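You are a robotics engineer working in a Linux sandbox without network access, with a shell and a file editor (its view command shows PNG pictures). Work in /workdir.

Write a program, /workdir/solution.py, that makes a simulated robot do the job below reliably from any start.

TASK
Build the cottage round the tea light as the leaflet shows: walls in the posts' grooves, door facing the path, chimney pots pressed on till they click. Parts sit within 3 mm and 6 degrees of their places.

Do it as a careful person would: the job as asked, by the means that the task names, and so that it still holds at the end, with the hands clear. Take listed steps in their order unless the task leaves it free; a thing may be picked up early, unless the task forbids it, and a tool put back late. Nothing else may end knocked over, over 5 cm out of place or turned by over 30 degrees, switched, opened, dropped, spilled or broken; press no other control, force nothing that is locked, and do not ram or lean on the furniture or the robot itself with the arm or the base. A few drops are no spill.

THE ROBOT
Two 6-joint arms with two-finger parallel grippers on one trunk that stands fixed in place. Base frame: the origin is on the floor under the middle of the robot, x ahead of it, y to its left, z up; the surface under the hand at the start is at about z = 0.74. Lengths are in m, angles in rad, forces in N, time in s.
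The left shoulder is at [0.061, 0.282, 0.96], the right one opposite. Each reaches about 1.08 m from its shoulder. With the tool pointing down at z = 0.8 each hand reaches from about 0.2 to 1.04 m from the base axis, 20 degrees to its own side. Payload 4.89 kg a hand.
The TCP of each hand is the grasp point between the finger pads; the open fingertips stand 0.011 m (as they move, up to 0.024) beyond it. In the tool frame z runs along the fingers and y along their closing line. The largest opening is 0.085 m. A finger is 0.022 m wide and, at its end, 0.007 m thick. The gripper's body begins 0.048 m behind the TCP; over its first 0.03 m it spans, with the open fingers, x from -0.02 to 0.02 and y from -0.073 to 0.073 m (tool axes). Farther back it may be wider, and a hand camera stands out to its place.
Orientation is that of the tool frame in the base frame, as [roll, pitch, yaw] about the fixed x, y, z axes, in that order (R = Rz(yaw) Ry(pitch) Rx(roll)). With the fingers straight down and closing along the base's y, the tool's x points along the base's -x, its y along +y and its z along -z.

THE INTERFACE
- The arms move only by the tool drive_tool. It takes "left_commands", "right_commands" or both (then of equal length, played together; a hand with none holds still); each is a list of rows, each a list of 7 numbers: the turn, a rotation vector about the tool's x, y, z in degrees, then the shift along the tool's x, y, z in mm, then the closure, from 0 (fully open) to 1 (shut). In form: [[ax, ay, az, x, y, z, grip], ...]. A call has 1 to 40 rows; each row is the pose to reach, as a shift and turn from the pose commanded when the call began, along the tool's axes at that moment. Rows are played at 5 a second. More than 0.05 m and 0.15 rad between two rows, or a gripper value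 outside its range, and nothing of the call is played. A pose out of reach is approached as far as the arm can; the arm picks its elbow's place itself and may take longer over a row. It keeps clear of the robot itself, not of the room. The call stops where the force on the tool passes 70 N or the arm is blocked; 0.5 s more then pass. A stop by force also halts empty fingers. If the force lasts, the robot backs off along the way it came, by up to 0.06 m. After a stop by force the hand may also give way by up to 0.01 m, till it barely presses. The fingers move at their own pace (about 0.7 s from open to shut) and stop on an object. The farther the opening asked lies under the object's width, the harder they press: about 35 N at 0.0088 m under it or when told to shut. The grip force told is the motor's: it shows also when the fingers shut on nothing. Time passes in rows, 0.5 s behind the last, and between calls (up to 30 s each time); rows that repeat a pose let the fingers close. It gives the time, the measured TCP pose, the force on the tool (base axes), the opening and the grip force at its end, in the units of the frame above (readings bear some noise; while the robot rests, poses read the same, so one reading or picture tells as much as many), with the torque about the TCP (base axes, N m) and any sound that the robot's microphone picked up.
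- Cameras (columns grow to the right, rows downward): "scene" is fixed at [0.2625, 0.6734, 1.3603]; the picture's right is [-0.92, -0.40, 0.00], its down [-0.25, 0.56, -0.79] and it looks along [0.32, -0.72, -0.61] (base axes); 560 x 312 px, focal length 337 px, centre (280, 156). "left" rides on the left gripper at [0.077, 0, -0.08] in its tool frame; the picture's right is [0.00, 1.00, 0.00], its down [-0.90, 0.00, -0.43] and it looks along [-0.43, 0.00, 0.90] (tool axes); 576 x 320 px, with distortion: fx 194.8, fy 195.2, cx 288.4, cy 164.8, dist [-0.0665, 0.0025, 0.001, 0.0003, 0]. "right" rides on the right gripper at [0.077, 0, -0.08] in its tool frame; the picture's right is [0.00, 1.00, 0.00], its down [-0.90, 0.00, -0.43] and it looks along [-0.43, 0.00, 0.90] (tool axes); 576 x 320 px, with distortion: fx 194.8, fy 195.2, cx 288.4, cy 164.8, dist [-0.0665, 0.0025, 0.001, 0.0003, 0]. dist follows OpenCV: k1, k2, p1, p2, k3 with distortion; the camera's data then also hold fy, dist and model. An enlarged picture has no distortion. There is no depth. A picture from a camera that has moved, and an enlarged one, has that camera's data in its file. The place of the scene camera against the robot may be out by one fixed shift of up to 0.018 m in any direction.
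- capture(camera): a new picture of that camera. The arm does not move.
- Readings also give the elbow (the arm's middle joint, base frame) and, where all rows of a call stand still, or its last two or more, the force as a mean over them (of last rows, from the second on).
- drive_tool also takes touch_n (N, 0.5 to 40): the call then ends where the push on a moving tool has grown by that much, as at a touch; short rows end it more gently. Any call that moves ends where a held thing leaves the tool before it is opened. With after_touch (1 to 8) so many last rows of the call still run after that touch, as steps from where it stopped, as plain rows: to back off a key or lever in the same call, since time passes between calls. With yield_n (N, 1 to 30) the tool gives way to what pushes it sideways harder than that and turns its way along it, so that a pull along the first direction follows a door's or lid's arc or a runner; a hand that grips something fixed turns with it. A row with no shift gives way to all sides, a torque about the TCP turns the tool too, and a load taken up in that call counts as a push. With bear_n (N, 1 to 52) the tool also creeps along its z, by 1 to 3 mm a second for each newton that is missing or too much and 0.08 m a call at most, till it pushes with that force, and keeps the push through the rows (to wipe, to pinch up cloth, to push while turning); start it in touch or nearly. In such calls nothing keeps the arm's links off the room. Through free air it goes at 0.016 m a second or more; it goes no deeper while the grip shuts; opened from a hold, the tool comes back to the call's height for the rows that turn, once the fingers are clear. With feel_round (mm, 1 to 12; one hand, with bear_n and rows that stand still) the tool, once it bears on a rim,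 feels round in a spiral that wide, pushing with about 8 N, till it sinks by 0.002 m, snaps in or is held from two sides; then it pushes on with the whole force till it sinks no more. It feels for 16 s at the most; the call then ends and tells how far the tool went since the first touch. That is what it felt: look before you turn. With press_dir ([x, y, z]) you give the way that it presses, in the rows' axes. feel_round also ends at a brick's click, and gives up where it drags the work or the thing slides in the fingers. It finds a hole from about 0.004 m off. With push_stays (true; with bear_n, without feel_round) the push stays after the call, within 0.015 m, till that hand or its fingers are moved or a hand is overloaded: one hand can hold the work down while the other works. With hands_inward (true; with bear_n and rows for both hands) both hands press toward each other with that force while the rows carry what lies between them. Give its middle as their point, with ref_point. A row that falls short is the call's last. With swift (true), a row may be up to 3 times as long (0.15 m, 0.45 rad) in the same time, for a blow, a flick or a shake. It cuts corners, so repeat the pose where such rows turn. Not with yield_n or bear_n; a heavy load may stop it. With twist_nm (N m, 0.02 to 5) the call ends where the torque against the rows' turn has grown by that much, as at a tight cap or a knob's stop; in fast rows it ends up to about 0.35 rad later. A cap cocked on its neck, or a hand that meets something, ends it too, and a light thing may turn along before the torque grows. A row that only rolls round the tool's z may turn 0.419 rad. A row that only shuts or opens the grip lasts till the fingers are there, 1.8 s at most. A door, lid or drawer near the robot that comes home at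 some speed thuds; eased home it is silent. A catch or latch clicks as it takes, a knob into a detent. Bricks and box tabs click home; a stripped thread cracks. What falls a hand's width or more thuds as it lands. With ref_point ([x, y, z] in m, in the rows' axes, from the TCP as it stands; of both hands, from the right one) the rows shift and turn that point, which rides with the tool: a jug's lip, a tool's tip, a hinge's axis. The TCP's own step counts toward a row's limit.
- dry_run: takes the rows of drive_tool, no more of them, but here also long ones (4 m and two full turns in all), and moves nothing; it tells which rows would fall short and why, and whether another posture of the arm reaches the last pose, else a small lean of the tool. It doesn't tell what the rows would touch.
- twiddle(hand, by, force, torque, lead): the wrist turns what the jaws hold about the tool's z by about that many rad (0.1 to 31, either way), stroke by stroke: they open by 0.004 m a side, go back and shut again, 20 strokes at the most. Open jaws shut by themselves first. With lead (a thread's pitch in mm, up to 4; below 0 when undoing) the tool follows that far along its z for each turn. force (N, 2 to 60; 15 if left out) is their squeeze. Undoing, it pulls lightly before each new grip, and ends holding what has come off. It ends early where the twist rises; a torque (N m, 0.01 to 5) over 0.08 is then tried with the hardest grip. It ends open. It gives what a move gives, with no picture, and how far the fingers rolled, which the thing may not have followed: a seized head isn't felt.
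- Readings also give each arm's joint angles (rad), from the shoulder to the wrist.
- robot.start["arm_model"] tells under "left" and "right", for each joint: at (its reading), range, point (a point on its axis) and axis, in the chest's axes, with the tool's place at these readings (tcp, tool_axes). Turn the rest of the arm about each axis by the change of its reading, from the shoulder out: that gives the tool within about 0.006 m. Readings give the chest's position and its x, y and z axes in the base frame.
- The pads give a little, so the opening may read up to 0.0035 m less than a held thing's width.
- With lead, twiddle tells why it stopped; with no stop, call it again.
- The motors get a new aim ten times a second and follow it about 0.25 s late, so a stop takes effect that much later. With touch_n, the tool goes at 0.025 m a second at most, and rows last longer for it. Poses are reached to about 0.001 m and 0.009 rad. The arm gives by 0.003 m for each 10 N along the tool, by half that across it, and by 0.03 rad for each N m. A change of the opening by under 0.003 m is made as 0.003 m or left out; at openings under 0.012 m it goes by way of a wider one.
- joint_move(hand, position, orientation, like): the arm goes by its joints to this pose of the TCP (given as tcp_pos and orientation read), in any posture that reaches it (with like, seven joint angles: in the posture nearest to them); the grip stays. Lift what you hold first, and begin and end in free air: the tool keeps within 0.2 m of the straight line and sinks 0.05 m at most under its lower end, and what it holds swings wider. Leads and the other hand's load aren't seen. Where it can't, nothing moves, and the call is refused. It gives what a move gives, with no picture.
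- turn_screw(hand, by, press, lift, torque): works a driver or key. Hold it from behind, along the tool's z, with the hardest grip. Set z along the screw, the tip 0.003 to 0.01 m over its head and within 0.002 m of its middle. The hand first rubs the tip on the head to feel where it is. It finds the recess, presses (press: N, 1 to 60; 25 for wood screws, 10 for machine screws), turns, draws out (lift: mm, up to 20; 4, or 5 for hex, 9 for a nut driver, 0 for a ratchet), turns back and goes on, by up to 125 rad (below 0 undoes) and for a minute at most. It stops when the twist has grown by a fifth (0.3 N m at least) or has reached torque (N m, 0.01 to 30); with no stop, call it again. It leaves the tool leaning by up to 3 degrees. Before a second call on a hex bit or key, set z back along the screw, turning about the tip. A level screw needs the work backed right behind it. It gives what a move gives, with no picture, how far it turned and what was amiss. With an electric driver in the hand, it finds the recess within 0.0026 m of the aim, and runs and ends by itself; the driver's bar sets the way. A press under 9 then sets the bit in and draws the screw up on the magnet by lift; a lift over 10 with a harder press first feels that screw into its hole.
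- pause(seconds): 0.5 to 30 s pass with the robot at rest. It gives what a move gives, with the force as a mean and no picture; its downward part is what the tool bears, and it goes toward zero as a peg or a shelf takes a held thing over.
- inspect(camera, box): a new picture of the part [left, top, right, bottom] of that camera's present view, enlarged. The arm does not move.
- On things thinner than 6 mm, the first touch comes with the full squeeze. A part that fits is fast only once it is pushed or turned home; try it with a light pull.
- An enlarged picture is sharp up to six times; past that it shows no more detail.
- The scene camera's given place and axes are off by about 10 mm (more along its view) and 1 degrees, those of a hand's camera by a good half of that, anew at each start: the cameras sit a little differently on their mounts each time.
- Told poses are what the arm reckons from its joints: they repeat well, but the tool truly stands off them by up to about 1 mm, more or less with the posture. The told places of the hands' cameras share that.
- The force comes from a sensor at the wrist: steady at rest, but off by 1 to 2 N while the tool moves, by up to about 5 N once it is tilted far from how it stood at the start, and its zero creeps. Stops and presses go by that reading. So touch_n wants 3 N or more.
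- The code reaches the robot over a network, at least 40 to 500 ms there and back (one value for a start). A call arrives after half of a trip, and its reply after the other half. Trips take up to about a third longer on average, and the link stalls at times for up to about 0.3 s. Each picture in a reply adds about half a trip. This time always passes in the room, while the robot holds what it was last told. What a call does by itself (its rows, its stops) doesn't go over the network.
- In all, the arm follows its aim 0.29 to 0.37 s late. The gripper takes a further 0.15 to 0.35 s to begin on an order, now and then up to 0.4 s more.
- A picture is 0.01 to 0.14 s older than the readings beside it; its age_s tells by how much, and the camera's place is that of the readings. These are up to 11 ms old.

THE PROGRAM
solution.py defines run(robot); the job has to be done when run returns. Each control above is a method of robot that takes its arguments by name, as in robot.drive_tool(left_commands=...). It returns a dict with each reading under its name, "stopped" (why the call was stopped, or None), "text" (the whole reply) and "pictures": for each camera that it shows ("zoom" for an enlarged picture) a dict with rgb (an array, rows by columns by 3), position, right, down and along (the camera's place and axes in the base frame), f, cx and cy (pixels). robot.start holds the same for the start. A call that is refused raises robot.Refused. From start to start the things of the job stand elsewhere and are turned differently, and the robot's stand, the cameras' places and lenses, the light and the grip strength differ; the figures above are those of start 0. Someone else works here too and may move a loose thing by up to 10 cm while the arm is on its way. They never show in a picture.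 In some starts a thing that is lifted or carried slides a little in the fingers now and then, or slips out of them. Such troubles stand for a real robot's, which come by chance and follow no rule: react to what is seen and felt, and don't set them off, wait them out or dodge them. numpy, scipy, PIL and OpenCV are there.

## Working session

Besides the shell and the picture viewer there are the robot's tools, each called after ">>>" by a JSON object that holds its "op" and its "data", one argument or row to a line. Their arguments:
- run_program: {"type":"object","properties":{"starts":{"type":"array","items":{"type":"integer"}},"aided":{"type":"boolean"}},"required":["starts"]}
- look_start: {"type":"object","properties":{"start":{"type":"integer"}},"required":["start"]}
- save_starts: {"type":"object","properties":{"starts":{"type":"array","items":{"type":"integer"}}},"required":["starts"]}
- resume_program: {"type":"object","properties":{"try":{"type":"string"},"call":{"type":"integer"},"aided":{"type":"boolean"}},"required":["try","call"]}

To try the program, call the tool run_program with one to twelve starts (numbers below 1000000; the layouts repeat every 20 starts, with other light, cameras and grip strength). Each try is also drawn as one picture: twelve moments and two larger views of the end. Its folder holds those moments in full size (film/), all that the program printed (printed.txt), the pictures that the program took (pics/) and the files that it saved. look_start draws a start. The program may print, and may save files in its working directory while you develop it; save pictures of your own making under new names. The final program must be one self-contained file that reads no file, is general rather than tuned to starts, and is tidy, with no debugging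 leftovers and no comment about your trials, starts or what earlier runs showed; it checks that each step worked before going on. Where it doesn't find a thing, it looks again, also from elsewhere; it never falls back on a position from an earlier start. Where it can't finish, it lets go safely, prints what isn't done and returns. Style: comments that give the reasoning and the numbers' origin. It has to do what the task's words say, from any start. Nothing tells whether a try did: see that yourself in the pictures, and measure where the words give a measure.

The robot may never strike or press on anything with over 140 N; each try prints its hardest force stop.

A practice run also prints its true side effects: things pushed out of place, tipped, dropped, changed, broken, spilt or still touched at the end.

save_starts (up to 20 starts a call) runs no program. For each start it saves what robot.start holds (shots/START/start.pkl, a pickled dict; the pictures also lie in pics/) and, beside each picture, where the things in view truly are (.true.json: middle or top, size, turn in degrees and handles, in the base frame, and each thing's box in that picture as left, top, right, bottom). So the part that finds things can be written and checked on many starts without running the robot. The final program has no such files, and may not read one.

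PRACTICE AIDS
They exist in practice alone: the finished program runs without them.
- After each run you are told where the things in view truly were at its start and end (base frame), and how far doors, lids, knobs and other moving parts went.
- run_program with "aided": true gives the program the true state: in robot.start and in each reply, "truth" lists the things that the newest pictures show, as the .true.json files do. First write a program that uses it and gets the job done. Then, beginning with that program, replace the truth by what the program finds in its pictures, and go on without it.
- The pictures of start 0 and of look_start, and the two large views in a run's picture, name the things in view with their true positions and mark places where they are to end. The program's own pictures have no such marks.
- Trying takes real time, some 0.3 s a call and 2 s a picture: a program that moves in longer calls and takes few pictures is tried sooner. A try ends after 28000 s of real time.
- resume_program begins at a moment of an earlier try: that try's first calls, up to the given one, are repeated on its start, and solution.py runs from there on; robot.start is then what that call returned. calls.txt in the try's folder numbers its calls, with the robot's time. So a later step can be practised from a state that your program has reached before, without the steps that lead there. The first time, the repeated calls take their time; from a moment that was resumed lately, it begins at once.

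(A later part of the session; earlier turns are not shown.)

```bash
cd /workdir && cat src/e_parts.py src/f_room.py
```

```text
# ---------------------------------------------------------------- kinds of parts

class Kind:
    """What is known of a kind of part.

    colour: least and greatest hue and least strength of its paint; painted: the solids with it.
    spins: turns about its z that leave it the same; twins: turns that leave much the same outline.
    ups: its directions that can point up when it rests on level ground.
    holds: the ways to grip it. entry: how deep it slides into its place (mm).
    """

    def __init__(self, name, shape, colour, painted, spins, twins, ups, holds, entry):
        self.name, self.shape, self.colour, self.spins, self.twins = name, shape, colour, spins, twins
        self.ups, self.holds, self.entry = np.array(ups, float), holds, entry * MM
        self.round = len(spins) > 4
        paint = Shape(shape.solids[painted])
        self.paint_middle, self.paint_radius = paint.middle, paint.radius
        self.paint = paint.corners[ConvexHull(paint.corners).vertices] - paint.middle



# Pitches of the hand about the closing line. At 14, 27 and 45 degrees a vertical push runs
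# evenly over the motors' 1 mm steps.
PITCHES = [0, 180] + [s * a for a in (14, 26.5, 37, 45, 53, 63.5, 76, 90, 116.5, 135) for s in (1, -1)]


def grips(high, yaws, width, bites):
    """Holds round a point on the part's axis, as (tool's pose in the part's frame, width, fee).

    bites tell how far the fingertips reach past that point; the deepest is the best.
    """
    return [(shift(z=high * MM) @ turn("z", yaw) @ turn("y", pitch) @ DOWN
             @ shift(z=bite * MM - finger_tip(width * MM)), width * MM, 0.2 * (bites[0] - bite))
            for yaw, pitch, bite in itertools.product(yaws, PITCHES, bites)]


def edge_grips(high, across, width):
    """Holds for a wall that has fallen: from either face, with the pads on two opposite edges.

    On flat ground the pads' lowest corner can reach just past the middle of its thickness.
    """
    holds = []
    for face, yaw, pitch, depth in itertools.product((90, -90), (0, 180), PITCHES, (6, 0.6)):
        if abs(pitch) < 70:
            hand = turn("y", pitch) @ DOWN
            corner = lowest_point(hand, width * MM)
            holds.append((shift(z=high * MM) @ turn("x", face) @ turn("z", yaw + across)
                          @ pose(at=-corner - UP * depth * MM) @ hand, width * MM, 3.5 - 0.3 * depth))
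    return holds


def wall_kind(name, shape, length):
    holds = (grips(64, (0, 180), 4, (12, 8)) + edge_grips(67, 90, length)
             + edge_grips(WALL_HIGH / 2, 90, length) + edge_grips(WALL_HIGH / 2, 0, WALL_HIGH))
    return Kind(name, shape, (10, 100, 0.07), WHOLE, [0, 180], [turn("y", a) for a in (90, 180, 270)],
                [(0, 1, 0), (0, -1, 0), UP], holds, POST_HIGH)


ALL_ROUND, SQUARE = range(0, 360, 15), range(0, 360, 90)
WHOLE = slice(None)
OVER = turn("x", 180)
# The tea light's white is the table's, so it is told by its flame.
TEA_LIGHT = Kind("tea light", LIGHT, (57, 100, 0.4), slice(1, None), ALL_ROUND, [OVER], [UP, (1, 0, 0)],
                 grips(14, [0], 37, (5.5, 3.5, 1.5, -0.5, -2.5)), 6)
CORNER_POST = Kind("post", POST, (30, 64, 0.3), slice(0, 4), [0],
                   [flip @ turn("z", a) for flip in (np.eye(4), OVER) for a in SQUARE],
                   [(1, 0, 0), (0, 1, 0), (-1, 0, 0), (0, -1, 0), UP],
                   grips(63, SQUARE, 18, (14, 10, 6, 3, 0)) + grips(40, SQUARE, 18, (7, 3, 0)), 11)
WALLS = PLAIN_WALL, WINDOW_WALL, DOOR_WALL = (
    wall_kind("plain wall", PLAIN, 82), wall_kind("window wall", WINDOW, 66), wall_kind("door wall", DOOR, 82))
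COTTAGE_ROOF = Kind("roof", ROOF, (5, 33, 0.55), slice(1, 3), [0, 180], [turn("z", 90)], [UP],
                    grips(51, (0, 180), 14, (7, 5, 3, 0)), 6)
CHIMNEY_POT = Kind("chimney pot", POT, (25, 56, 0.33), WHOLE, ALL_ROUND, [OVER], [UP, (1, 0, 0), -UP],
                   grips(11, [0], 18, (8, 6, 4, 2, 0)), 11)
FIR_TREE = Kind("fir tree", TREE, (125, 170, 0.4), slice(2, None), ALL_ROUND, [OVER],
                [UP, (0.956, 0, -0.292)], grips(15, [0], 28, (9, 6, 3, 0)), 10)


class Part:
    """One part of the kit. Its pose is None while it is lost or in a hand."""

    def __init__(self, kind, t=None):
        self.kind, self.pose = kind, t
        self.last = None  # the point where it was last known to be
        self.likely = []  # poses that it may have fallen into: the one it came from, and its seat
        self.shoves = []  # the directions in which it has been pushed
        self.seated = False


# ---------------------------------------------------------------- telling a part's pose from pictures

def tilt(t):
    return angle_between(t[:3, 2], UP)


def ground(point):
    """Height of the base, board or table under a point."""
    x, y = np.abs(point[:2]) / MM
    return MM * (0 if x < 92 and y < 72 else BOARD_Z if x < 155 and y < 380 else TABLE_Z)


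def patches(view, kind, known, point):
    """(patches of a kind's paint that no known thing explains, the pixels that those things hide).

    The patches must be of a size that such a part can have near point.
    """
    hidden = view.outline([thing for thing in known if thing[0] is not PLATE], 1.5 * MM) | view.hands()
    size = kind.paint_radius * view.scale(point)
    hue, strength = view.colour
    mask = (kind.colour[0] < hue) & (hue < kind.colour[1]) & (strength > kind.colour[2])
    if kind in WALLS:
        # The path and the table are as pale as a wall. Full light bleaches it; then it is brighter
        # than the grey board, whose own bright stretches are wide and have no plank lines.
        hidden |= view.outline([(PATH, HERE)]) | ~view.outline([(BOARD, HERE)])
        red = view.smooth[..., 0]
        mask |= red > 1.17 * np.median(np.r_[red[~hidden & (strength < kind.colour[2])], 255])
        even = ndimage.gaussian_gradient_magnitude(np.log(red + 10), 1) < 0.015
        for stretch in blobs(even, 2.5 * size ** 2):
            mask &= ~ndimage.binary_dilation(stretch, iterations=2)
    mask &= ~hidden
    if size > 15:
        mask = ndimage.binary_opening(mask, iterations=1 + (size > 60))
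    # A part that lies across a known thing shows on both sides of it.
    joined = mask | hidden & (ndimage.distance_transform_edt(~mask) < 0.35 * size)
    found = [ndimage.binary_fill_holes(m & mask) for m in blobs(joined, 4)]
    found = [m for m in found if m.sum() >= max(4, 0.12 * size ** 2)
             and np.ptp(np.argwhere(m), axis=0).max() < 3.2 * size + 2]
    return sorted(found, key=np.sum, reverse=True), hidden


def meeting_point(views, pixels):
    """The point nearest to the sight lines through the pixels."""
    across = [np.eye(3) - np.outer(*[v.ray(p)] * 2) for v, p in zip(views, pixels)]
    return np.linalg.solve(sum(across), sum(a @ v.camera[:3, 3] for a, v in zip(across, views)))


@functools.cache
def orientations(is_round):
    """Rotations some 12 degrees apart; a round part needs none about its own axis."""
    k = np.arange(300)
    z = 1 - k / 149.5
    axes = np.c_[np.sqrt(1 - z * z) * np.cos(2.39996 * k), np.sqrt(1 - z * z) * np.sin(2.39996 * k), z]
    return np.array([rot_onto(UP, axis) @ turn("z", a)[:3, :3] for axis in axes
                     for a in ([0] if is_round else range(0, 180, 12))])


def outline_poses(kind, views, masks, hiddens):
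    """The poses, well apart, whose outlines match the masks best; the first is an upright one.

    Outlines are compared by how far they reach in twelve directions. A part may reach past its
    mask where something hides it.
    """
    middle = meeting_point(views, [centroid(m) for m in masks])
    rots = orientations(kind.round)
    spokes = np.einsum("nij,pj->npi", rots, kind.paint)
    middles = np.tile(middle, (len(rots), 1))
    rose = np.array([[np.cos(a), np.sin(a)] for a in np.arange(12) * np.pi / 6])
    borders = []
    for mask, hidden in zip(masks, hiddens):
        pixels = np.argwhere(mask)[:, ::-1]
        u, v = pixels[(pixels @ rose.T).argmax(0)].T
        cut = ndimage.binary_dilation(hidden, iterations=3, border_value=1)[v, u]
        borders.append(((pixels @ rose.T).max(0), cut))
    for _ in range(3):
        normal, pull, cost = 1e-3 * np.eye(3), np.zeros_like(middles), np.zeros(len(rots))
        for view, (border, cut) in zip(views, borders):
            short = (border - (view.project(spokes + middles[:, None]) @ rose.T).max(1)) / view.scale(middle)
            short = np.where(cut & (short < 0), 0.2 * short, short)
            ways = rose @ view.camera[:3, :2].T
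            normal, pull, cost = normal + ways.T @ ways, pull + short @ ways, cost + np.abs(short).mean(1)
        middles += pull @ np.linalg.inv(normal)
    order = np.argsort(cost)
    picked = [next(i for i in order if rots[i, 2, 2] > 0.9999)]
    for i in order:
        if len(picked) < 5 and all(np.trace(rots[i].T @ rots[j]) < 2.9 for j in picked):  # 18 degrees
            picked.append(i)
    return [pose(rots[i], middles[i] - rots[i] @ kind.paint_middle) for i in picked]


def merit(result):
    """Edges found count for a pose and edges missing count against it."""
    return result.count * (result.support - 0.55)


def levelled(kind, t):
    """A round part that leans or lies, turned about its axis so that its x rises most steeply."""
    if kind.round and 2 < tilt(t) < 178:
        return t @ turn("z", np.degrees(np.arctan2(t[2, 1], t[2, 0])))
    return t


def on_ground(kind, t):
    """The nearest pose in which the part rests on level ground."""
    t = levelled(kind, t)
    up = max(kind.ups @ t[:3, :3].T, key=lambda direction: direction[2])
    t = nudged(t, np.r_[0, 0, 0, vector_of(rot_onto(up, UP))], carry(t, kind.shape.middle))
    return lifted(t, ground(carry(t, kind.shape.middle)) - carry(t, kind.shape.corners)[:, 2].min())


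def level_axes(t, shape):
    return pose(at=carry(t, shape.middle))


def patch_at(view, kind, known, point):
    """(the patch of a kind's paint at that point or None, the pixels that known things hide)."""
    found, hidden = patches(view, kind, known, point)
    off = [np.linalg.norm(centroid(m) - view.project(point)) / view.scale(point) for m in found]
    return found[np.argmin(off)] if min(off, default=1) < kind.paint_radius + 35 * MM else None, hidden


def read_pose(kind, views, point, known, guesses=()):
    """Fits of a part of that kind near point, the best first, from guesses and from its outlines."""
    sightings = [(view, *patch_at(view, kind, known, point)) for view in views]
    sightings = [sighting for sighting in sightings if sighting[1] is not None]
    guesses = list(guesses) + (outline_poses(kind, *zip(*sightings)) if len(sightings) > 1 else [])
    if not guesses:
        return []
    about_paint = pose(at=kind.paint_middle)
    slack = 1.0 + 0.03 * kind.paint_radius / MM

    def polished(t):
        return fit_pose(views, kind.shape, t, [0.7, 0.7, 0.7, 2, 2, 0 if kind.round else 2], known, give=0.4)

    def refined(t):
        return polished(fit_pose(views, kind.shape, t, [slack] * 3 + [8, 8, 0 if kind.round else 8], known,
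                                 axes=t @ about_paint).pose)

    def grounded(t):
        """Resting on the ground leaves three unknowns of six, so the search can be a wider one."""
        t = on_ground(kind, t)
        return polished(fit_pose(views, kind.shape, t, [2 * slack, 2 * slack, 0.3, 0, 0, 8], known,
                                 axes=level_axes(t, kind.shape)).pose)

    fits = [way(t) for t in guesses for way in (refined, grounded)]
    best = max(fits, key=merit).pose
    fits += [refined(best @ about_paint @ twin @ inverse(about_paint)) for twin in kind.twins]
    return sorted(fits + [refined(best), grounded(best)], key=merit, reverse=True)


def settled(kind, views, result, known):
    """The fit made to rest exactly on the ground, if that suits the pictures as well."""
    t = on_ground(kind, result.pose)
    other = fit_pose(views, kind.shape, t, [1, 1, 0.5, 0, 0, 2], known, level_axes(t, kind.shape), give=0.4)
    return other if other.support > result.support - 0.06 else result


# ---------------------------------------------------------------- the room: what is where, and ways through it

LOW = [(PLATE, HERE), (HOLDERS, HERE)]
FIXED = LOW + [(LEAFLET, HERE), (NEIGHBOURS, HERE)]
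HOUSE = np.array([HOUSE_X, 0, POST_HIGH]) * MM
HEADROOM = 0.085  # over the tallest loose part, wherever it may have got to


def view_pose(arm, point, yaw, lean, distance, pitch=None):
    """The tool pose from which the camera sees point from so far, looking along yaw.

    The sight line leans by lean from the vertical. The fingers fill the picture from 34 degrees
    off the tool's axis, so for a flatter sight line the tool is pitched too.
    """
    pitch = min(0, 30 - lean) if pitch is None else pitch
    t = turn("z", yaw) @ turn("y", pitch) @ DOWN
    eye = point + distance * (turn("z", yaw) @ turn("y", -lean))[:3, 2]
    return arm.within_reach(pose(t[:3, :3], eye - t[:3, :3] @ arm.mount[:3, 3]), point)


def vantage(arm):
    """Where an idle arm waits: clear of the other, with a slanting view of the cottage."""
    return view_pose(arm, HOUSE, -55 * arm.sign, 55, 0.43)


class Room:
    """The parts, the fixed things and both arms; moves the arms without touching any of them."""

    def __init__(self, robot):
        self.robot = robot
        self.left, self.right = self.arms = Arm(robot, "left"), Arm(robot, "right")
        self.left.twin, self.right.twin = self.right, self.left
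        self.parts = []

    def things(self, *but):
        """Everything above the table that is known, as (shape, pose)."""
        return FIXED + [(part.kind.shape, part.pose) for part in self.parts
                        if part.pose is not None and part not in but]

    def nearest_arm(self, point):
        return min(self.arms, key=lambda arm: np.linalg.norm((arm.frame @ arm.shoulder)[:3, 3] - point))

    def leeway(self, arm, t, gap, things, enough, load=None, rival=None, table=True):
        """The least room, up to enough, round the arm with its hand at t; -1 if out of reach.

        load is the (shape, pose in the tool frame) that it carries, rival the other hand's pose.
        """
        def body(of, at):
            posture = of.posture(at)
            hand = carry(at, [(0, 0, -0.03), (0, 0, -0.1), (0, 0, -0.17), (0.05, 0, -0.1)])
            return posture and (posture[2], np.vstack([posture[2], hand]))

        mine, theirs = body(arm, t), body(arm.twin, arm.twin.tool if rival is None else rival)
        if not mine:
            return -1.0
        if theirs:
            enough = min(enough, np.linalg.norm(mine[1][:, None] - theirs[1], axis=2).min() - 2.2 * LINK_RADIUS)
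        things = [(TABLE, HERE)] * table + things
        for shape, at in things:
            links = carry(inverse(at), mine[0])
            if np.linalg.norm(links - shape.middle, axis=1).min() < shape.radius + LINK_RADIUS + enough:
                enough = min(enough, *(solid.distance(links).min() - LINK_RADIUS for solid in shape.solids))
        if load:
            enough = load[0].clearance(t @ load[1], things, enough)
        return hand_shape(gap).clearance(t, things, enough)

    def in_open(self, arm, t, margin, rival=None):
        """Whether the hand at t has that margin all round. An empty one also keeps high up."""
        if not arm.held and carry(t, hand_shape(arm.gap, True).corners)[:, 2].min() < HEADROOM:
            return False
        return self.leeway(arm, t, arm.gap, self.things(), margin, arm.load, rival) >= margin

    def route(self, arm, goal, margin):
        """The rows of the shortest way to goal that keeps the margin; None if there is none.

        Both ends may lie in tight places, which are left and entered straight from above or from
        the shoulder's side. In between the way leads over stops in the open. A leg is checked
        only once it lies on the shortest way.
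        """
        things, stops, needs = self.things(), [arm.aim, goal], {}
        if not arm.posture(goal):
            return None

        def clear(t, needed):
            return self.leeway(arm, t, arm.gap, things, needed, arm.load) >= needed

        for end, t in enumerate(stops[:2]):
            tight = min(self.leeway(arm, t, arm.gap, things, margin, arm.load) - 1 * MM, 5 * MM)
            if end and tight < -4 * MM:
                return None
            back = unit(((arm.frame @ arm.shoulder)[:3, 3] - t[:3, 3]) * (1, 1, 0))
            for height in (0.015, 0.03, 0.05, 0.075, 0.1, 0.135, 0.18, 0.24):
                up = lifted(t, height)
                rungs = [up, pose(at=back * height) @ up]
                if not arm.posture(up):
                    rungs.append(arm.within_reach(up, up[:3, 3]))
                for rung in rungs:
                    if rung is not None and self.in_open(arm, rung, margin):
                        needs[end, len(stops)] = needs[len(stops), end] = tight
                        stops.append(rung)
        stops.append(vantage(arm))
        opens = [i for i, t in enumerate(stops) if self.in_open(arm, t, margin)]
        needs.update({leg: margin for leg in itertools.permutations(opens, 2) if leg not in needs})

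        lengths = np.zeros((len(stops), len(stops)))
        for i, j in needs:
            step = inverse(stops[i]) @ stops[j]
            lengths[i, j] = (0.03 + np.linalg.norm(step[:3, 3])
                             + 0.08 * np.arccos(np.clip((np.trace(step) - 2) / 2, -1, 1)))

        @functools.cache
        def rows(i, j):
            a, b = stops[i], stops[j]
            for extra_turn in (0, 360 * np.sign(wrapped(heading(a @ DOWN) - heading(b @ DOWN)))):
                if all(clear(t, needs[i, j]) for t in blend(a, b, extra_turn, 0.012, 5)):
                    # The arm follows a third of a second late, so a corner's row is repeated.
                    return blend(a, b, extra_turn, ROW, TURN_ROW) + [b]
            return None

        while True:
            before = dijkstra(lengths, indices=0, return_predecessors=True)[1]
            if before[1] < 0:
                return None
            way = [1]
            while way[0]:
                way.insert(0, before[way[0]])
            blocked = next((leg for leg in zip(way, way[1:]) if rows(*leg) is None), None)
            if blocked is None:
                return [t for leg in zip(way, way[1:]) for t in rows(*leg)]
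            lengths[blocked] = 0

    def travel(self, arm, goal):
        """Takes the hand to goal, once the other one is out of the way."""
        self.rest(arm.twin)
        self.go(arm, goal)

    def go(self, arm, goal):
        path = goal is not None and (self.route(arm, goal, 14 * MM) or self.route(arm, goal, 7 * MM))
        if not path:
            raise Trouble(f"no clear way for the {arm.side} hand")
        stopped = arm.drive(path)
        if stopped:
            raise Trouble(f"the {arm.side} hand was stopped: {stopped}")

    def waiting(self, arm):
        return np.allclose(arm.aim, vantage(arm), atol=0.01)

    def rest(self, arm):
        if not self.waiting(arm):
            self.go(arm, vantage(arm))
            if arm.closure > 0 and not arm.held:
                arm.set_gap(WIDEST)  # else the fingers stand in the camera's way

    def observe(self, arm, points, lean, distance, earlier=(), but=(), margin=8 * MM):
        """A picture of the points from the handiest free side, well apart from earlier views."""
        points = np.atleast_2d(points)
        middle, things = points.mean(0), self.things(*but)
        options = []
        for yaw, farther in itertools.product(range(-180, 180, 30), (0, 0.05, 0.12)):
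            t = view_pose(arm, middle, yaw, lean, distance + farther)
            if t is None:
                continue
            eye = carry(t, arm.mount[:3, 3])
            alike = [angle_between(eye - middle, view.camera[:3, 3] - middle) for view in earlier]
            hidden = np.zeros(len(points), bool)
            for shape, at in things:
                hidden |= shape.hides(carry(inverse(at), points), carry(inverse(at), eye), -1 * MM)
            cost = (np.linalg.norm(vector_of(inverse(arm.aim) @ t)) + abs(arm.posture(t)[1]) / 150
                    + 12 * hidden.mean() + 20 * farther + sum(max(0, 50 - a) / 5 for a in alike))
            options.append((cost, t))
        for _, t in sorted(options, key=lambda option: option[0]):
            if self.in_open(arm, t, 20 * MM, vantage(arm.twin)):
                self.travel(arm, t)
                return arm.look(points, margin)
        raise Trouble(f"the {arm.side} camera finds no place to look from")
```

```bash
cd /workdir && cat src/g_search.py src/h_grasp.py
```

```text
# ---------------------------------------------------------------- finding the base and the parts

SURE = 0.6  # share of a part's edges that a true fit finds; false ones stay under a half


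def find_base(room):
    """Looks for the base from above, then has each arm take its own measure of it."""
    table_z = 0.74  # given; the pictures then correct it
    arm, base = room.right, None

    def overhead(arm, x, y):
        high = lifted(arm.aim, max(0.0, table_z + 0.38 - arm.aim[2, 3]))
        goal = shift(x, y, table_z + 0.38) @ DOWN
        arm.drive(blend(arm.aim, high, 0, ROW, TURN_ROW) + blend(high, goal, 0, ROW, TURN_ROW) + [goal])

    overhead(room.left, 0.45, 0.45)
    for x, y in ((0.62, -0.12), (0.5, -0.05), (0.72, -0.1), (0.55, -0.35), (0.6, 0.12)):
        overhead(arm, x, y)
        base = spot_base(arm.look([(x, y, table_z)], margin=1.0), table_z)
        if base is not None:
            break
    else:
        raise Trouble("the cottage's base is nowhere to be seen")
    room.left.frame = room.right.frame = inverse(base)

    # Four views with the hand turned and pitched differently pin down the camera's mount.
    whole = BASE.corners
    for arm in (room.left, room.right):
        views = []
        for extra in (0, 20, -20):
            for yaw, lean, pitch in ((0, 42, -25), (70 * arm.sign, 15, 0), (0, 15, 20), (-80 * arm.sign, 15, 0)):
                room.travel(arm, view_pose(arm, np.zeros(3), yaw + extra, lean, 0.26, pitch))
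                views.append(arm.look(whole, 25 * MM))
            try:
                calibrate(views)
                break
            except Trouble as trouble:
                if extra < 0:
                    raise trouble
                views = []
        if arm is room.left:
            room.right.frame = room.left.frame
            find_walls(room, arm)
    find_posts(room, room.right)


def corners_of(shape, poses):
    return np.vstack([carry(t, shape.corners) for t in poses])


def find_posts(room, arm):
    """Reads from the grooves in their tops how the posts in the rack are turned."""
    places = [pose(at=np.array(p) * MM) for p in RACK]
    others = [(POST, t) for t in places]
    for pair in (places[:2], places[2:]):
        tops = [carry(t, (0, 0, POST_HIGH * MM)) for t in pair]
        view = room.observe(arm, tops, 8, 0.17, margin=30 * MM)
        for t in pair:
            near = room.things() + [other for other in others if other[1] is not t]
            fits = [fit_pose([view], POST, t @ turn("z", yaw), [1, 1, 0.5, 0, 0, 2], near)
                    for yaw in (0, 90, 180, 270)]
            best = max(fits, key=merit)
            note("post", best.pose, [round(merit(f)) for f in fits], best.support)
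            room.parts.append(Part(CORNER_POST, best.pose if best.support > SURE else None))


def find_walls(room, arm):
    """Tells the walls in the slots apart by their length and by the door's or window's outline."""
    places = [pose(at=np.array(p) * MM) @ turn("z", 90) for p in SLOTS]
    found = []
    for pair in (places[:2], places[2:]):
        points = corners_of(PLAIN, pair)
        room.travel(arm, view_pose(arm, points.mean(0), 0, 32, 0.26))
        view = arm.look(points)
        for t in pair:
            near = FIXED + [(PLAIN, other) for other in places if other is not t]
            fits = {kind: fit_pose([view], kind.shape, t, [3, 0.7, 0.5, 1, 0, 1], near) for kind in WALLS}
            kind = max(WALLS, key=lambda k: merit(fits[k]))
            note("wall", kind.name, fits[kind].pose, [round(merit(f)) for f in fits.values()], fits[kind].support)
            if fits[kind].support > SURE:
                found.append(Part(kind, fits[kind].pose))
    for kind in (PLAIN_WALL, WINDOW_WALL, WINDOW_WALL, DOOR_WALL):
        part = next((p for p in found if p.kind is kind and p not in room.parts), None)
        room.parts.append(part or Part(kind))


def alike(kind, a, b):
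    """Whether two poses of a part are turned much the same, as far as one can tell."""
    flips = [np.eye(4), OVER] if kind in (PLAIN_WALL, WINDOW_WALL) else [np.eye(4)]
    return any(np.linalg.norm(vector_of(inverse(a) @ b @ flip @ turn("z", spin))) < 0.3
               for flip in flips for spin in kind.spins)


def supported(kind, t, known):
    """Whether a part can rest so: it touches something, and is not sunk into the table."""
    table = [(TABLE, HERE)]
    return (kind.shape.clearance(t, table, 0.0) > -2.5 * MM
            and kind.shape.clearance(t, table + known, 3 * MM) < 3 * MM)


def study(room, arm, part, point, guesses=()):
    """Looks closely at a point from two sides or more; True if the part is there."""
    kind = part.kind
    reach = kind.shape.radius + 12 * MM
    points = point + 0.5 * kind.paint_radius * np.vstack([np.eye(3)[:2], -np.eye(3)[:2]])
    known, views, guesses = room.things(part), [], list(guesses)
    for left, lean in reversed(list(enumerate((25, 45, 38, 38, 10)))):
        views.append(room.observe(arm, points, lean, 0.19 + 0.7 * reach, views, [part], reach))
        if len(views) == 1:
            continue
        fits = [f for f in read_pose(kind, views, point, known, guesses) if supported(kind, f.pose, known)]
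        if not fits or fits[0].support < 0.45:
            if len(views) > 2 or all(patch_at(view, kind, known, point)[0] is None for view in views):
                return False
            continue
        best = fits[0]
        rivals = [f for f in fits if not alike(kind, f.pose, best.pose)]
        lead = merit(best) - merit(rivals[0]) if rivals else np.inf
        note("study", kind.name, best.pose, best.support, round(merit(best)), lead)
        # The fewer views are left to take, the less is asked of the fit.
        if best.support > SURE + 0.04 * left and lead > min(4, 0.1 * merit(best)) * left:
            if part.last is not None:
                # A wall that looks the same either way up has toppled away from its foot.
                best = min((f for f in fits if f not in rivals and merit(f) > 0.8 * merit(best)),
                           key=lambda f: (np.linalg.norm(f.pose[:3, 3] - part.last) // 0.02, -merit(f)))
            part.pose = settled(kind, views, best, known).pose
            return True
        guesses = [best.pose]
    return False


def clues(room, view, part, middle):
    """The points where the part may be, to judge by one picture, each with guesses of its pose."""
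    kind, known = part.kind, room.things()
    # In a holder or in its seat the part's paint can't be told from what is round it.
    for t in part.likely:
        point = carry(t, kind.paint_middle)
        if view.inside(view.project(point), 20):
            seen = fit_pose([view], kind.shape, t, [2, 2, 1, 2, 2, 0 if kind.round else 3], known)
            if seen.support > SURE - 0.1:
                yield point, [seen.pose]
    for patch in patches(view, kind, known, middle)[0][:4]:
        point = view.at_height(centroid(patch), BOARD_Z * MM + min(kind.paint_middle[2], 0.025))
        whole = view.inside(np.argwhere(patch)[:, ::-1], 2).all() or kind.paint_radius > 0.04
        if whole and abs(point[1]) < 0.5 and -0.42 < point[0] < 0.2:
            yield point, []


# Patches of the table that the camera takes in one by one: middle (mm) and the yaw to look along.
STATIONS = [((-150, -270), 0), ((40, -270), 0), ((-150, 230), 0), ((40, 230), 0),
            ((-40, 0), 60), ((-40, 0), -60), ((-40, -330), -60), ((-40, -330), 60),
            ((-40, 300), 60), ((-40, 300), -60), ((-330, -250), 0), ((-330, 250), 0)]


def search(room, wanted):
    """Looks over the table till all the wanted parts are found, first where they were last."""
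    stations = [(np.array([*xy, BOARD_Z]) * MM, yaw, 12) for xy, yaw in STATIONS]
    near = wanted[0].last
    if near is not None:
        near = np.r_[near[:2], ground(near)]
        stations = ([(near, yaw, lean) for yaw, lean in ((0, 12), (75, 12), (-60, 40), (60, 40))]
                    + sorted(stations, key=lambda s: np.linalg.norm(s[0] - near)))
    for middle, yaw, lean in stations:
        nearest = room.nearest_arm(middle)
        t = view_pose(nearest, middle, yaw, lean, 0.38)
        if t is None or not room.in_open(nearest, t, 20 * MM, vantage(nearest.twin)):
            continue
        room.travel(nearest, t)
        view = nearest.look(middle, 0.165)
        for part in wanted:
            for point, guesses in clues(room, view, part, middle) if part.pose is None else ():
                try:
                    if study(room, room.nearest_arm(point), part, point, guesses):
                        break
                except Trouble as trouble:
                    print(f"{trouble}; looking elsewhere")
        if all(part.pose is not None for part in wanted):
            return True
    return False


# ---------------------------------------------------------------- choosing a grasp

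SNUG = 1.1 * MM  # least room for the fingertips over the ground and round the part
LET_GO = 10 * MM  # how much wider than the part the fingers open to leave it
HOVER = 11 * MM  # how far over its place a part is held to be lined up
RETREAT = 45 * MM
# Free places on the board (mm) where a part can be put down to be gripped anew.
SPOTS = [(x, y) for y in (-240, 280, -320, 330) for x in (-60, 10, -105, 80)]


class Grasp:
    """Which arm takes a part how.

    grip is the part's pose in the tool frame; start and seat are the part's poses, turned about
    its axis to suit that grip; short is how far over the seat the fingers have to let go.
    """

    def __init__(self, arm, grip, width, opening, start, seat, short, cost):
        self.arm, self.grip, self.width, self.opening = arm, grip, width, opening
        self.start, self.seat, self.short, self.cost = start, seat, short, cost


def way_up(t):
    """The steepest direction in which open fingers at t slide off what is between them."""
    return unit(UP - t[:3, 1] * t[2, 1])


def approach_height(kind, start, t, opening):
    """How far over t the fingertips are well clear of the part's top."""
    return (carry(start, kind.shape.corners)[:, 2].max() + 12 * MM
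            - carry(t, hand_shape(opening, True).corners)[:, 2].min())


def strain(arm, t):
    """How awkward the tool pose t is for the arm; None if it won't do at all."""
    posture = t[2, 2] < -0.34 and abs(t[2, 1]) < 0.75 and arm.posture(t)  # 70 and 49 degrees
    if not posture:
        return None
    return (angle_between(t[:3, 2], -UP) / 25) ** 2 + 0.6 * (posture[1] / 120) ** 2 + 12 * abs(t[2, 1])


def crowding(room, arm, kind, at, t, gaps, height, things):
    """How tight it is for the hand at t, and on its way up, beside the part at at.

    An arm that has to stretch counts as tight too. None if it is too tight.
    """
    rival, least = vantage(arm.twin), 8 * MM
    loose = [thing for thing in things if thing[0] not in (PLATE, HOLDERS)]
    stops = [(t, gaps[0])] + [(pose(at=way_up(t) * h) @ t, gaps[1])
                              for h in np.linspace(0, height, 2 + int(height / 0.02))]
    for here, gap in stops:
        if (room.leeway(arm, here, gap, LOW, SNUG, rival=rival) < SNUG
                or hand_shape(max(gap, gaps[0] + 4 * MM)).clearance(here, [(kind.shape, at)], SNUG) < SNUG):
            return None
        least = room.leeway(arm, here, gap, loose, least, rival=rival, table=False)
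        if least < 2 * MM:
            return None
    bend, roll, _ = arm.posture(stops[-1][0])
    if bend < 0.3 or abs(roll) > 162:
        return None
    return 4 * (1 - least / (8 * MM)) ** 2 + 8 * max(0, 0.6 - bend)


def choose_grasp(room, kind, start, seats, things, tried=()):
    """The easiest way to take a part at start and put it on one of the seats, or None.

    Grasps like those that were tried in vain count as less easy.
    """
    starts = [levelled(kind, start) @ turn("z", spin) for spin in kind.spins]
    ends = [seat @ turn("z", spin) for seat in seats for spin in kind.spins]
    swings = 3 - np.einsum("aij,bij->ab", np.array(starts)[:, :3, :3], np.array(ends)[:, :3, :3])

    def strains(arm, hand, poses):
        return [(i, cost) for i, t in enumerate(poses) if (cost := strain(arm, t @ hand)) is not None]

    ways, options = [], []
    for arm, (hand, width, fee) in itertools.product(room.arms, kind.holds):
        fee += arm is not room.nearest_arm(start[:3, 3])
        places = strains(arm, hand, ends)
        for i, a in strains(arm, hand, starts) if places else ():
            a += sum(1.5 for old in tried if old.arm is arm and np.allclose(
                (old.start @ inverse(old.grip))[:3, :3], (starts[i] @ hand)[:3, :3], atol=0.3))
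            options += [(fee + a + b + 0.2 * swings[i, j], len(ways), i, j) for j, b in places]
        ways.append((arm, hand, width))

    @functools.cache
    def at_pick(way, i):
        arm, hand, width = ways[way]
        t, found = starts[i] @ hand, []
        for extra, fee in ((22 * MM, 0.0), (11 * MM, 1.0), (6 * MM, 2.5)):
            opening = min(width + extra, WIDEST)
            cost = crowding(room, arm, kind, starts[i], t, (width, opening),
                            approach_height(kind, starts[i], t, opening), things)
            if cost is not None:
                found.append((cost + fee + 0.1 * max(0, width - 0.07) / MM, opening))
                if cost < 1:
                    break
        return min(found, default=None)

    @functools.cache
    def at_place(way, j):
        arm, hand, width = ways[way]
        # Fingers on a wall's edges can't follow it between the posts; it slides the rest alone.
        for short in (0.0, 0.022, 0.028, 0.034) if kind in WALLS else (0.0,):
            end = lifted(ends[j], short)
            cost = crowding(room, arm, kind, end, end @ hand, (width, min(width + LET_GO, WIDEST)),
                            max(RETREAT, kind.entry + HOVER - short), things)
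            if cost is not None and (cost < 1.5 or not short or short > 0.03):
                return cost + 40 * short, short
        return None

    best = None
    for cost, way, i, j in sorted(options):
        if best and cost >= best.cost:
            break
        if at_pick(way, i) and at_place(way, j):
            (tight, opening), (tighter, short) = at_pick(way, i), at_place(way, j)
            if not best or cost + tight + tighter < best.cost:
                arm, hand, width = ways[way]
                best = Grasp(arm, inverse(hand), width, opening, starts[i], ends[j], short,
                             cost + tight + tighter)
    return best


def free_spots(room, kind, things):
    """The places on the board that have most room round them and are easy to reach, best first."""
    ball = Shape([drum((kind.shape.radius / MM, 1), (kind.shape.radius / MM, 40))])
    spots = [np.array([*xy, BOARD_Z]) * MM for xy in SPOTS]
    rooms = [ball.clearance(pose(at=spot), things, 0.05) for spot in spots]
    return [spots[i] for i in np.argsort(-np.round(rooms, 3), kind="stable") if rooms[i] > 3 * MM]


def choose_staging(room, part, seats, later, tried=()):
    """A grasp that lays the part on a free spot, from where it can go on to a seat; or None.

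    later are the things that will stand round it by then.
    """
    kind, things, best = part.kind, room.things(part), None
    near = room.nearest_arm(part.pose[:3, 3])
    spots = sorted(free_spots(room, kind, things + later), key=lambda spot: room.nearest_arm(spot) is not near)
    for spot in spots[:4]:
        for up, yaw in itertools.product(kind.ups, range(0, 360, 90)):
            rest = turn("z", yaw) @ pose(rot_onto(up, UP))
            rest = on_ground(kind, pose(at=spot - carry(rest, kind.shape.middle)) @ rest)
            if yaw and kind.round and abs(up[2]) == 1:
                continue
            grasp = choose_grasp(room, kind, part.pose, [rest], things, tried)
            onward = grasp and (not best or grasp.cost < best.cost) and choose_grasp(room, kind, rest, seats, later)
            if onward:
                grasp.cost += onward.cost
                best = grasp if not best or grasp.cost < best.cost else best
        if best:
            break
    return best


SHOVE = 45 * MM


def choose_shove(room, part, tried):
    """(arm, tool pose to begin at, direction) to push a part into the open with shut fingers; or None.

    Directions that were tried count as less good.
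    """
    shape, things, fingers = part.kind.shape, room.things(part), hand_shape(0.0)
    loose = [thing for thing in things if thing[0] not in (PLATE, HOLDERS)]
    middle, corners = carry(part.pose, shape.middle), carry(part.pose, shape.corners)
    touching = min(0.0, shape.clearance(part.pose, things, 0.0)) - 1.5 * MM
    options = []
    for bearing in range(0, 360, 30):
        way = turn("z", bearing)[:3, 0]
        moved = [pose(at=way * SHOVE * k) @ part.pose for k in (0.25, 0.5, 0.75, 1)]
        if all(shape.clearance(t, things, 0.0) > touching for t in moved):
            gain = shape.clearance(moved[-1], loose, 0.06) + shape.clearance(moved[-1], LOW, 0.02)
            gain -= 0.03 * sum(way @ old > 0.7 for old in tried)
            for arm, yaw, pitch in itertools.product(room.arms, range(0, 360, 90), (0, 25, -25)):
                down = turn("z", bearing + yaw) @ turn("y", pitch) @ DOWN
                cost = strain(arm, pose(at=middle) @ down)
                if cost is not None:
                    options.append((cost - gain / (10 * MM), arm, down, way))

    for _, arm, down, way in sorted(options, key=lambda option: option[0]):
        def room_at(t):
            rival = vantage(arm.twin)
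            return (room.leeway(arm, t, 0.0, LOW, SNUG, rival=rival) >= SNUG
                    and room.leeway(arm, t, 0.0, loose, 3 * MM, rival=rival, table=False) >= 3 * MM)

        for z in np.arange(corners[:, 2].min() + 2 * MM, corners[:, 2].max() - 1.5 * MM, 4 * MM):
            t = pose(at=np.r_[middle[:2], z] - lowest_point(down, 0.0)) @ down
            if fingers.clearance(t, [(shape, part.pose)], 0.0) > -2 * MM:
                break
            while fingers.clearance(t, [(shape, part.pose)], 3 * MM) < 3 * MM:
                t = pose(at=-way * 2 * MM) @ t
            stops = [pose(at=way * SHOVE * k + UP * h) @ t for k in (0, 1, 0.33, 0.67) for h in (0, 0.025, 0.05)]
            if all(map(room_at, stops)) and fingers.clearance(lifted(t, 0.02), [(shape, part.pose)], SNUG) >= SNUG:
                return arm, t, way
    return None
```

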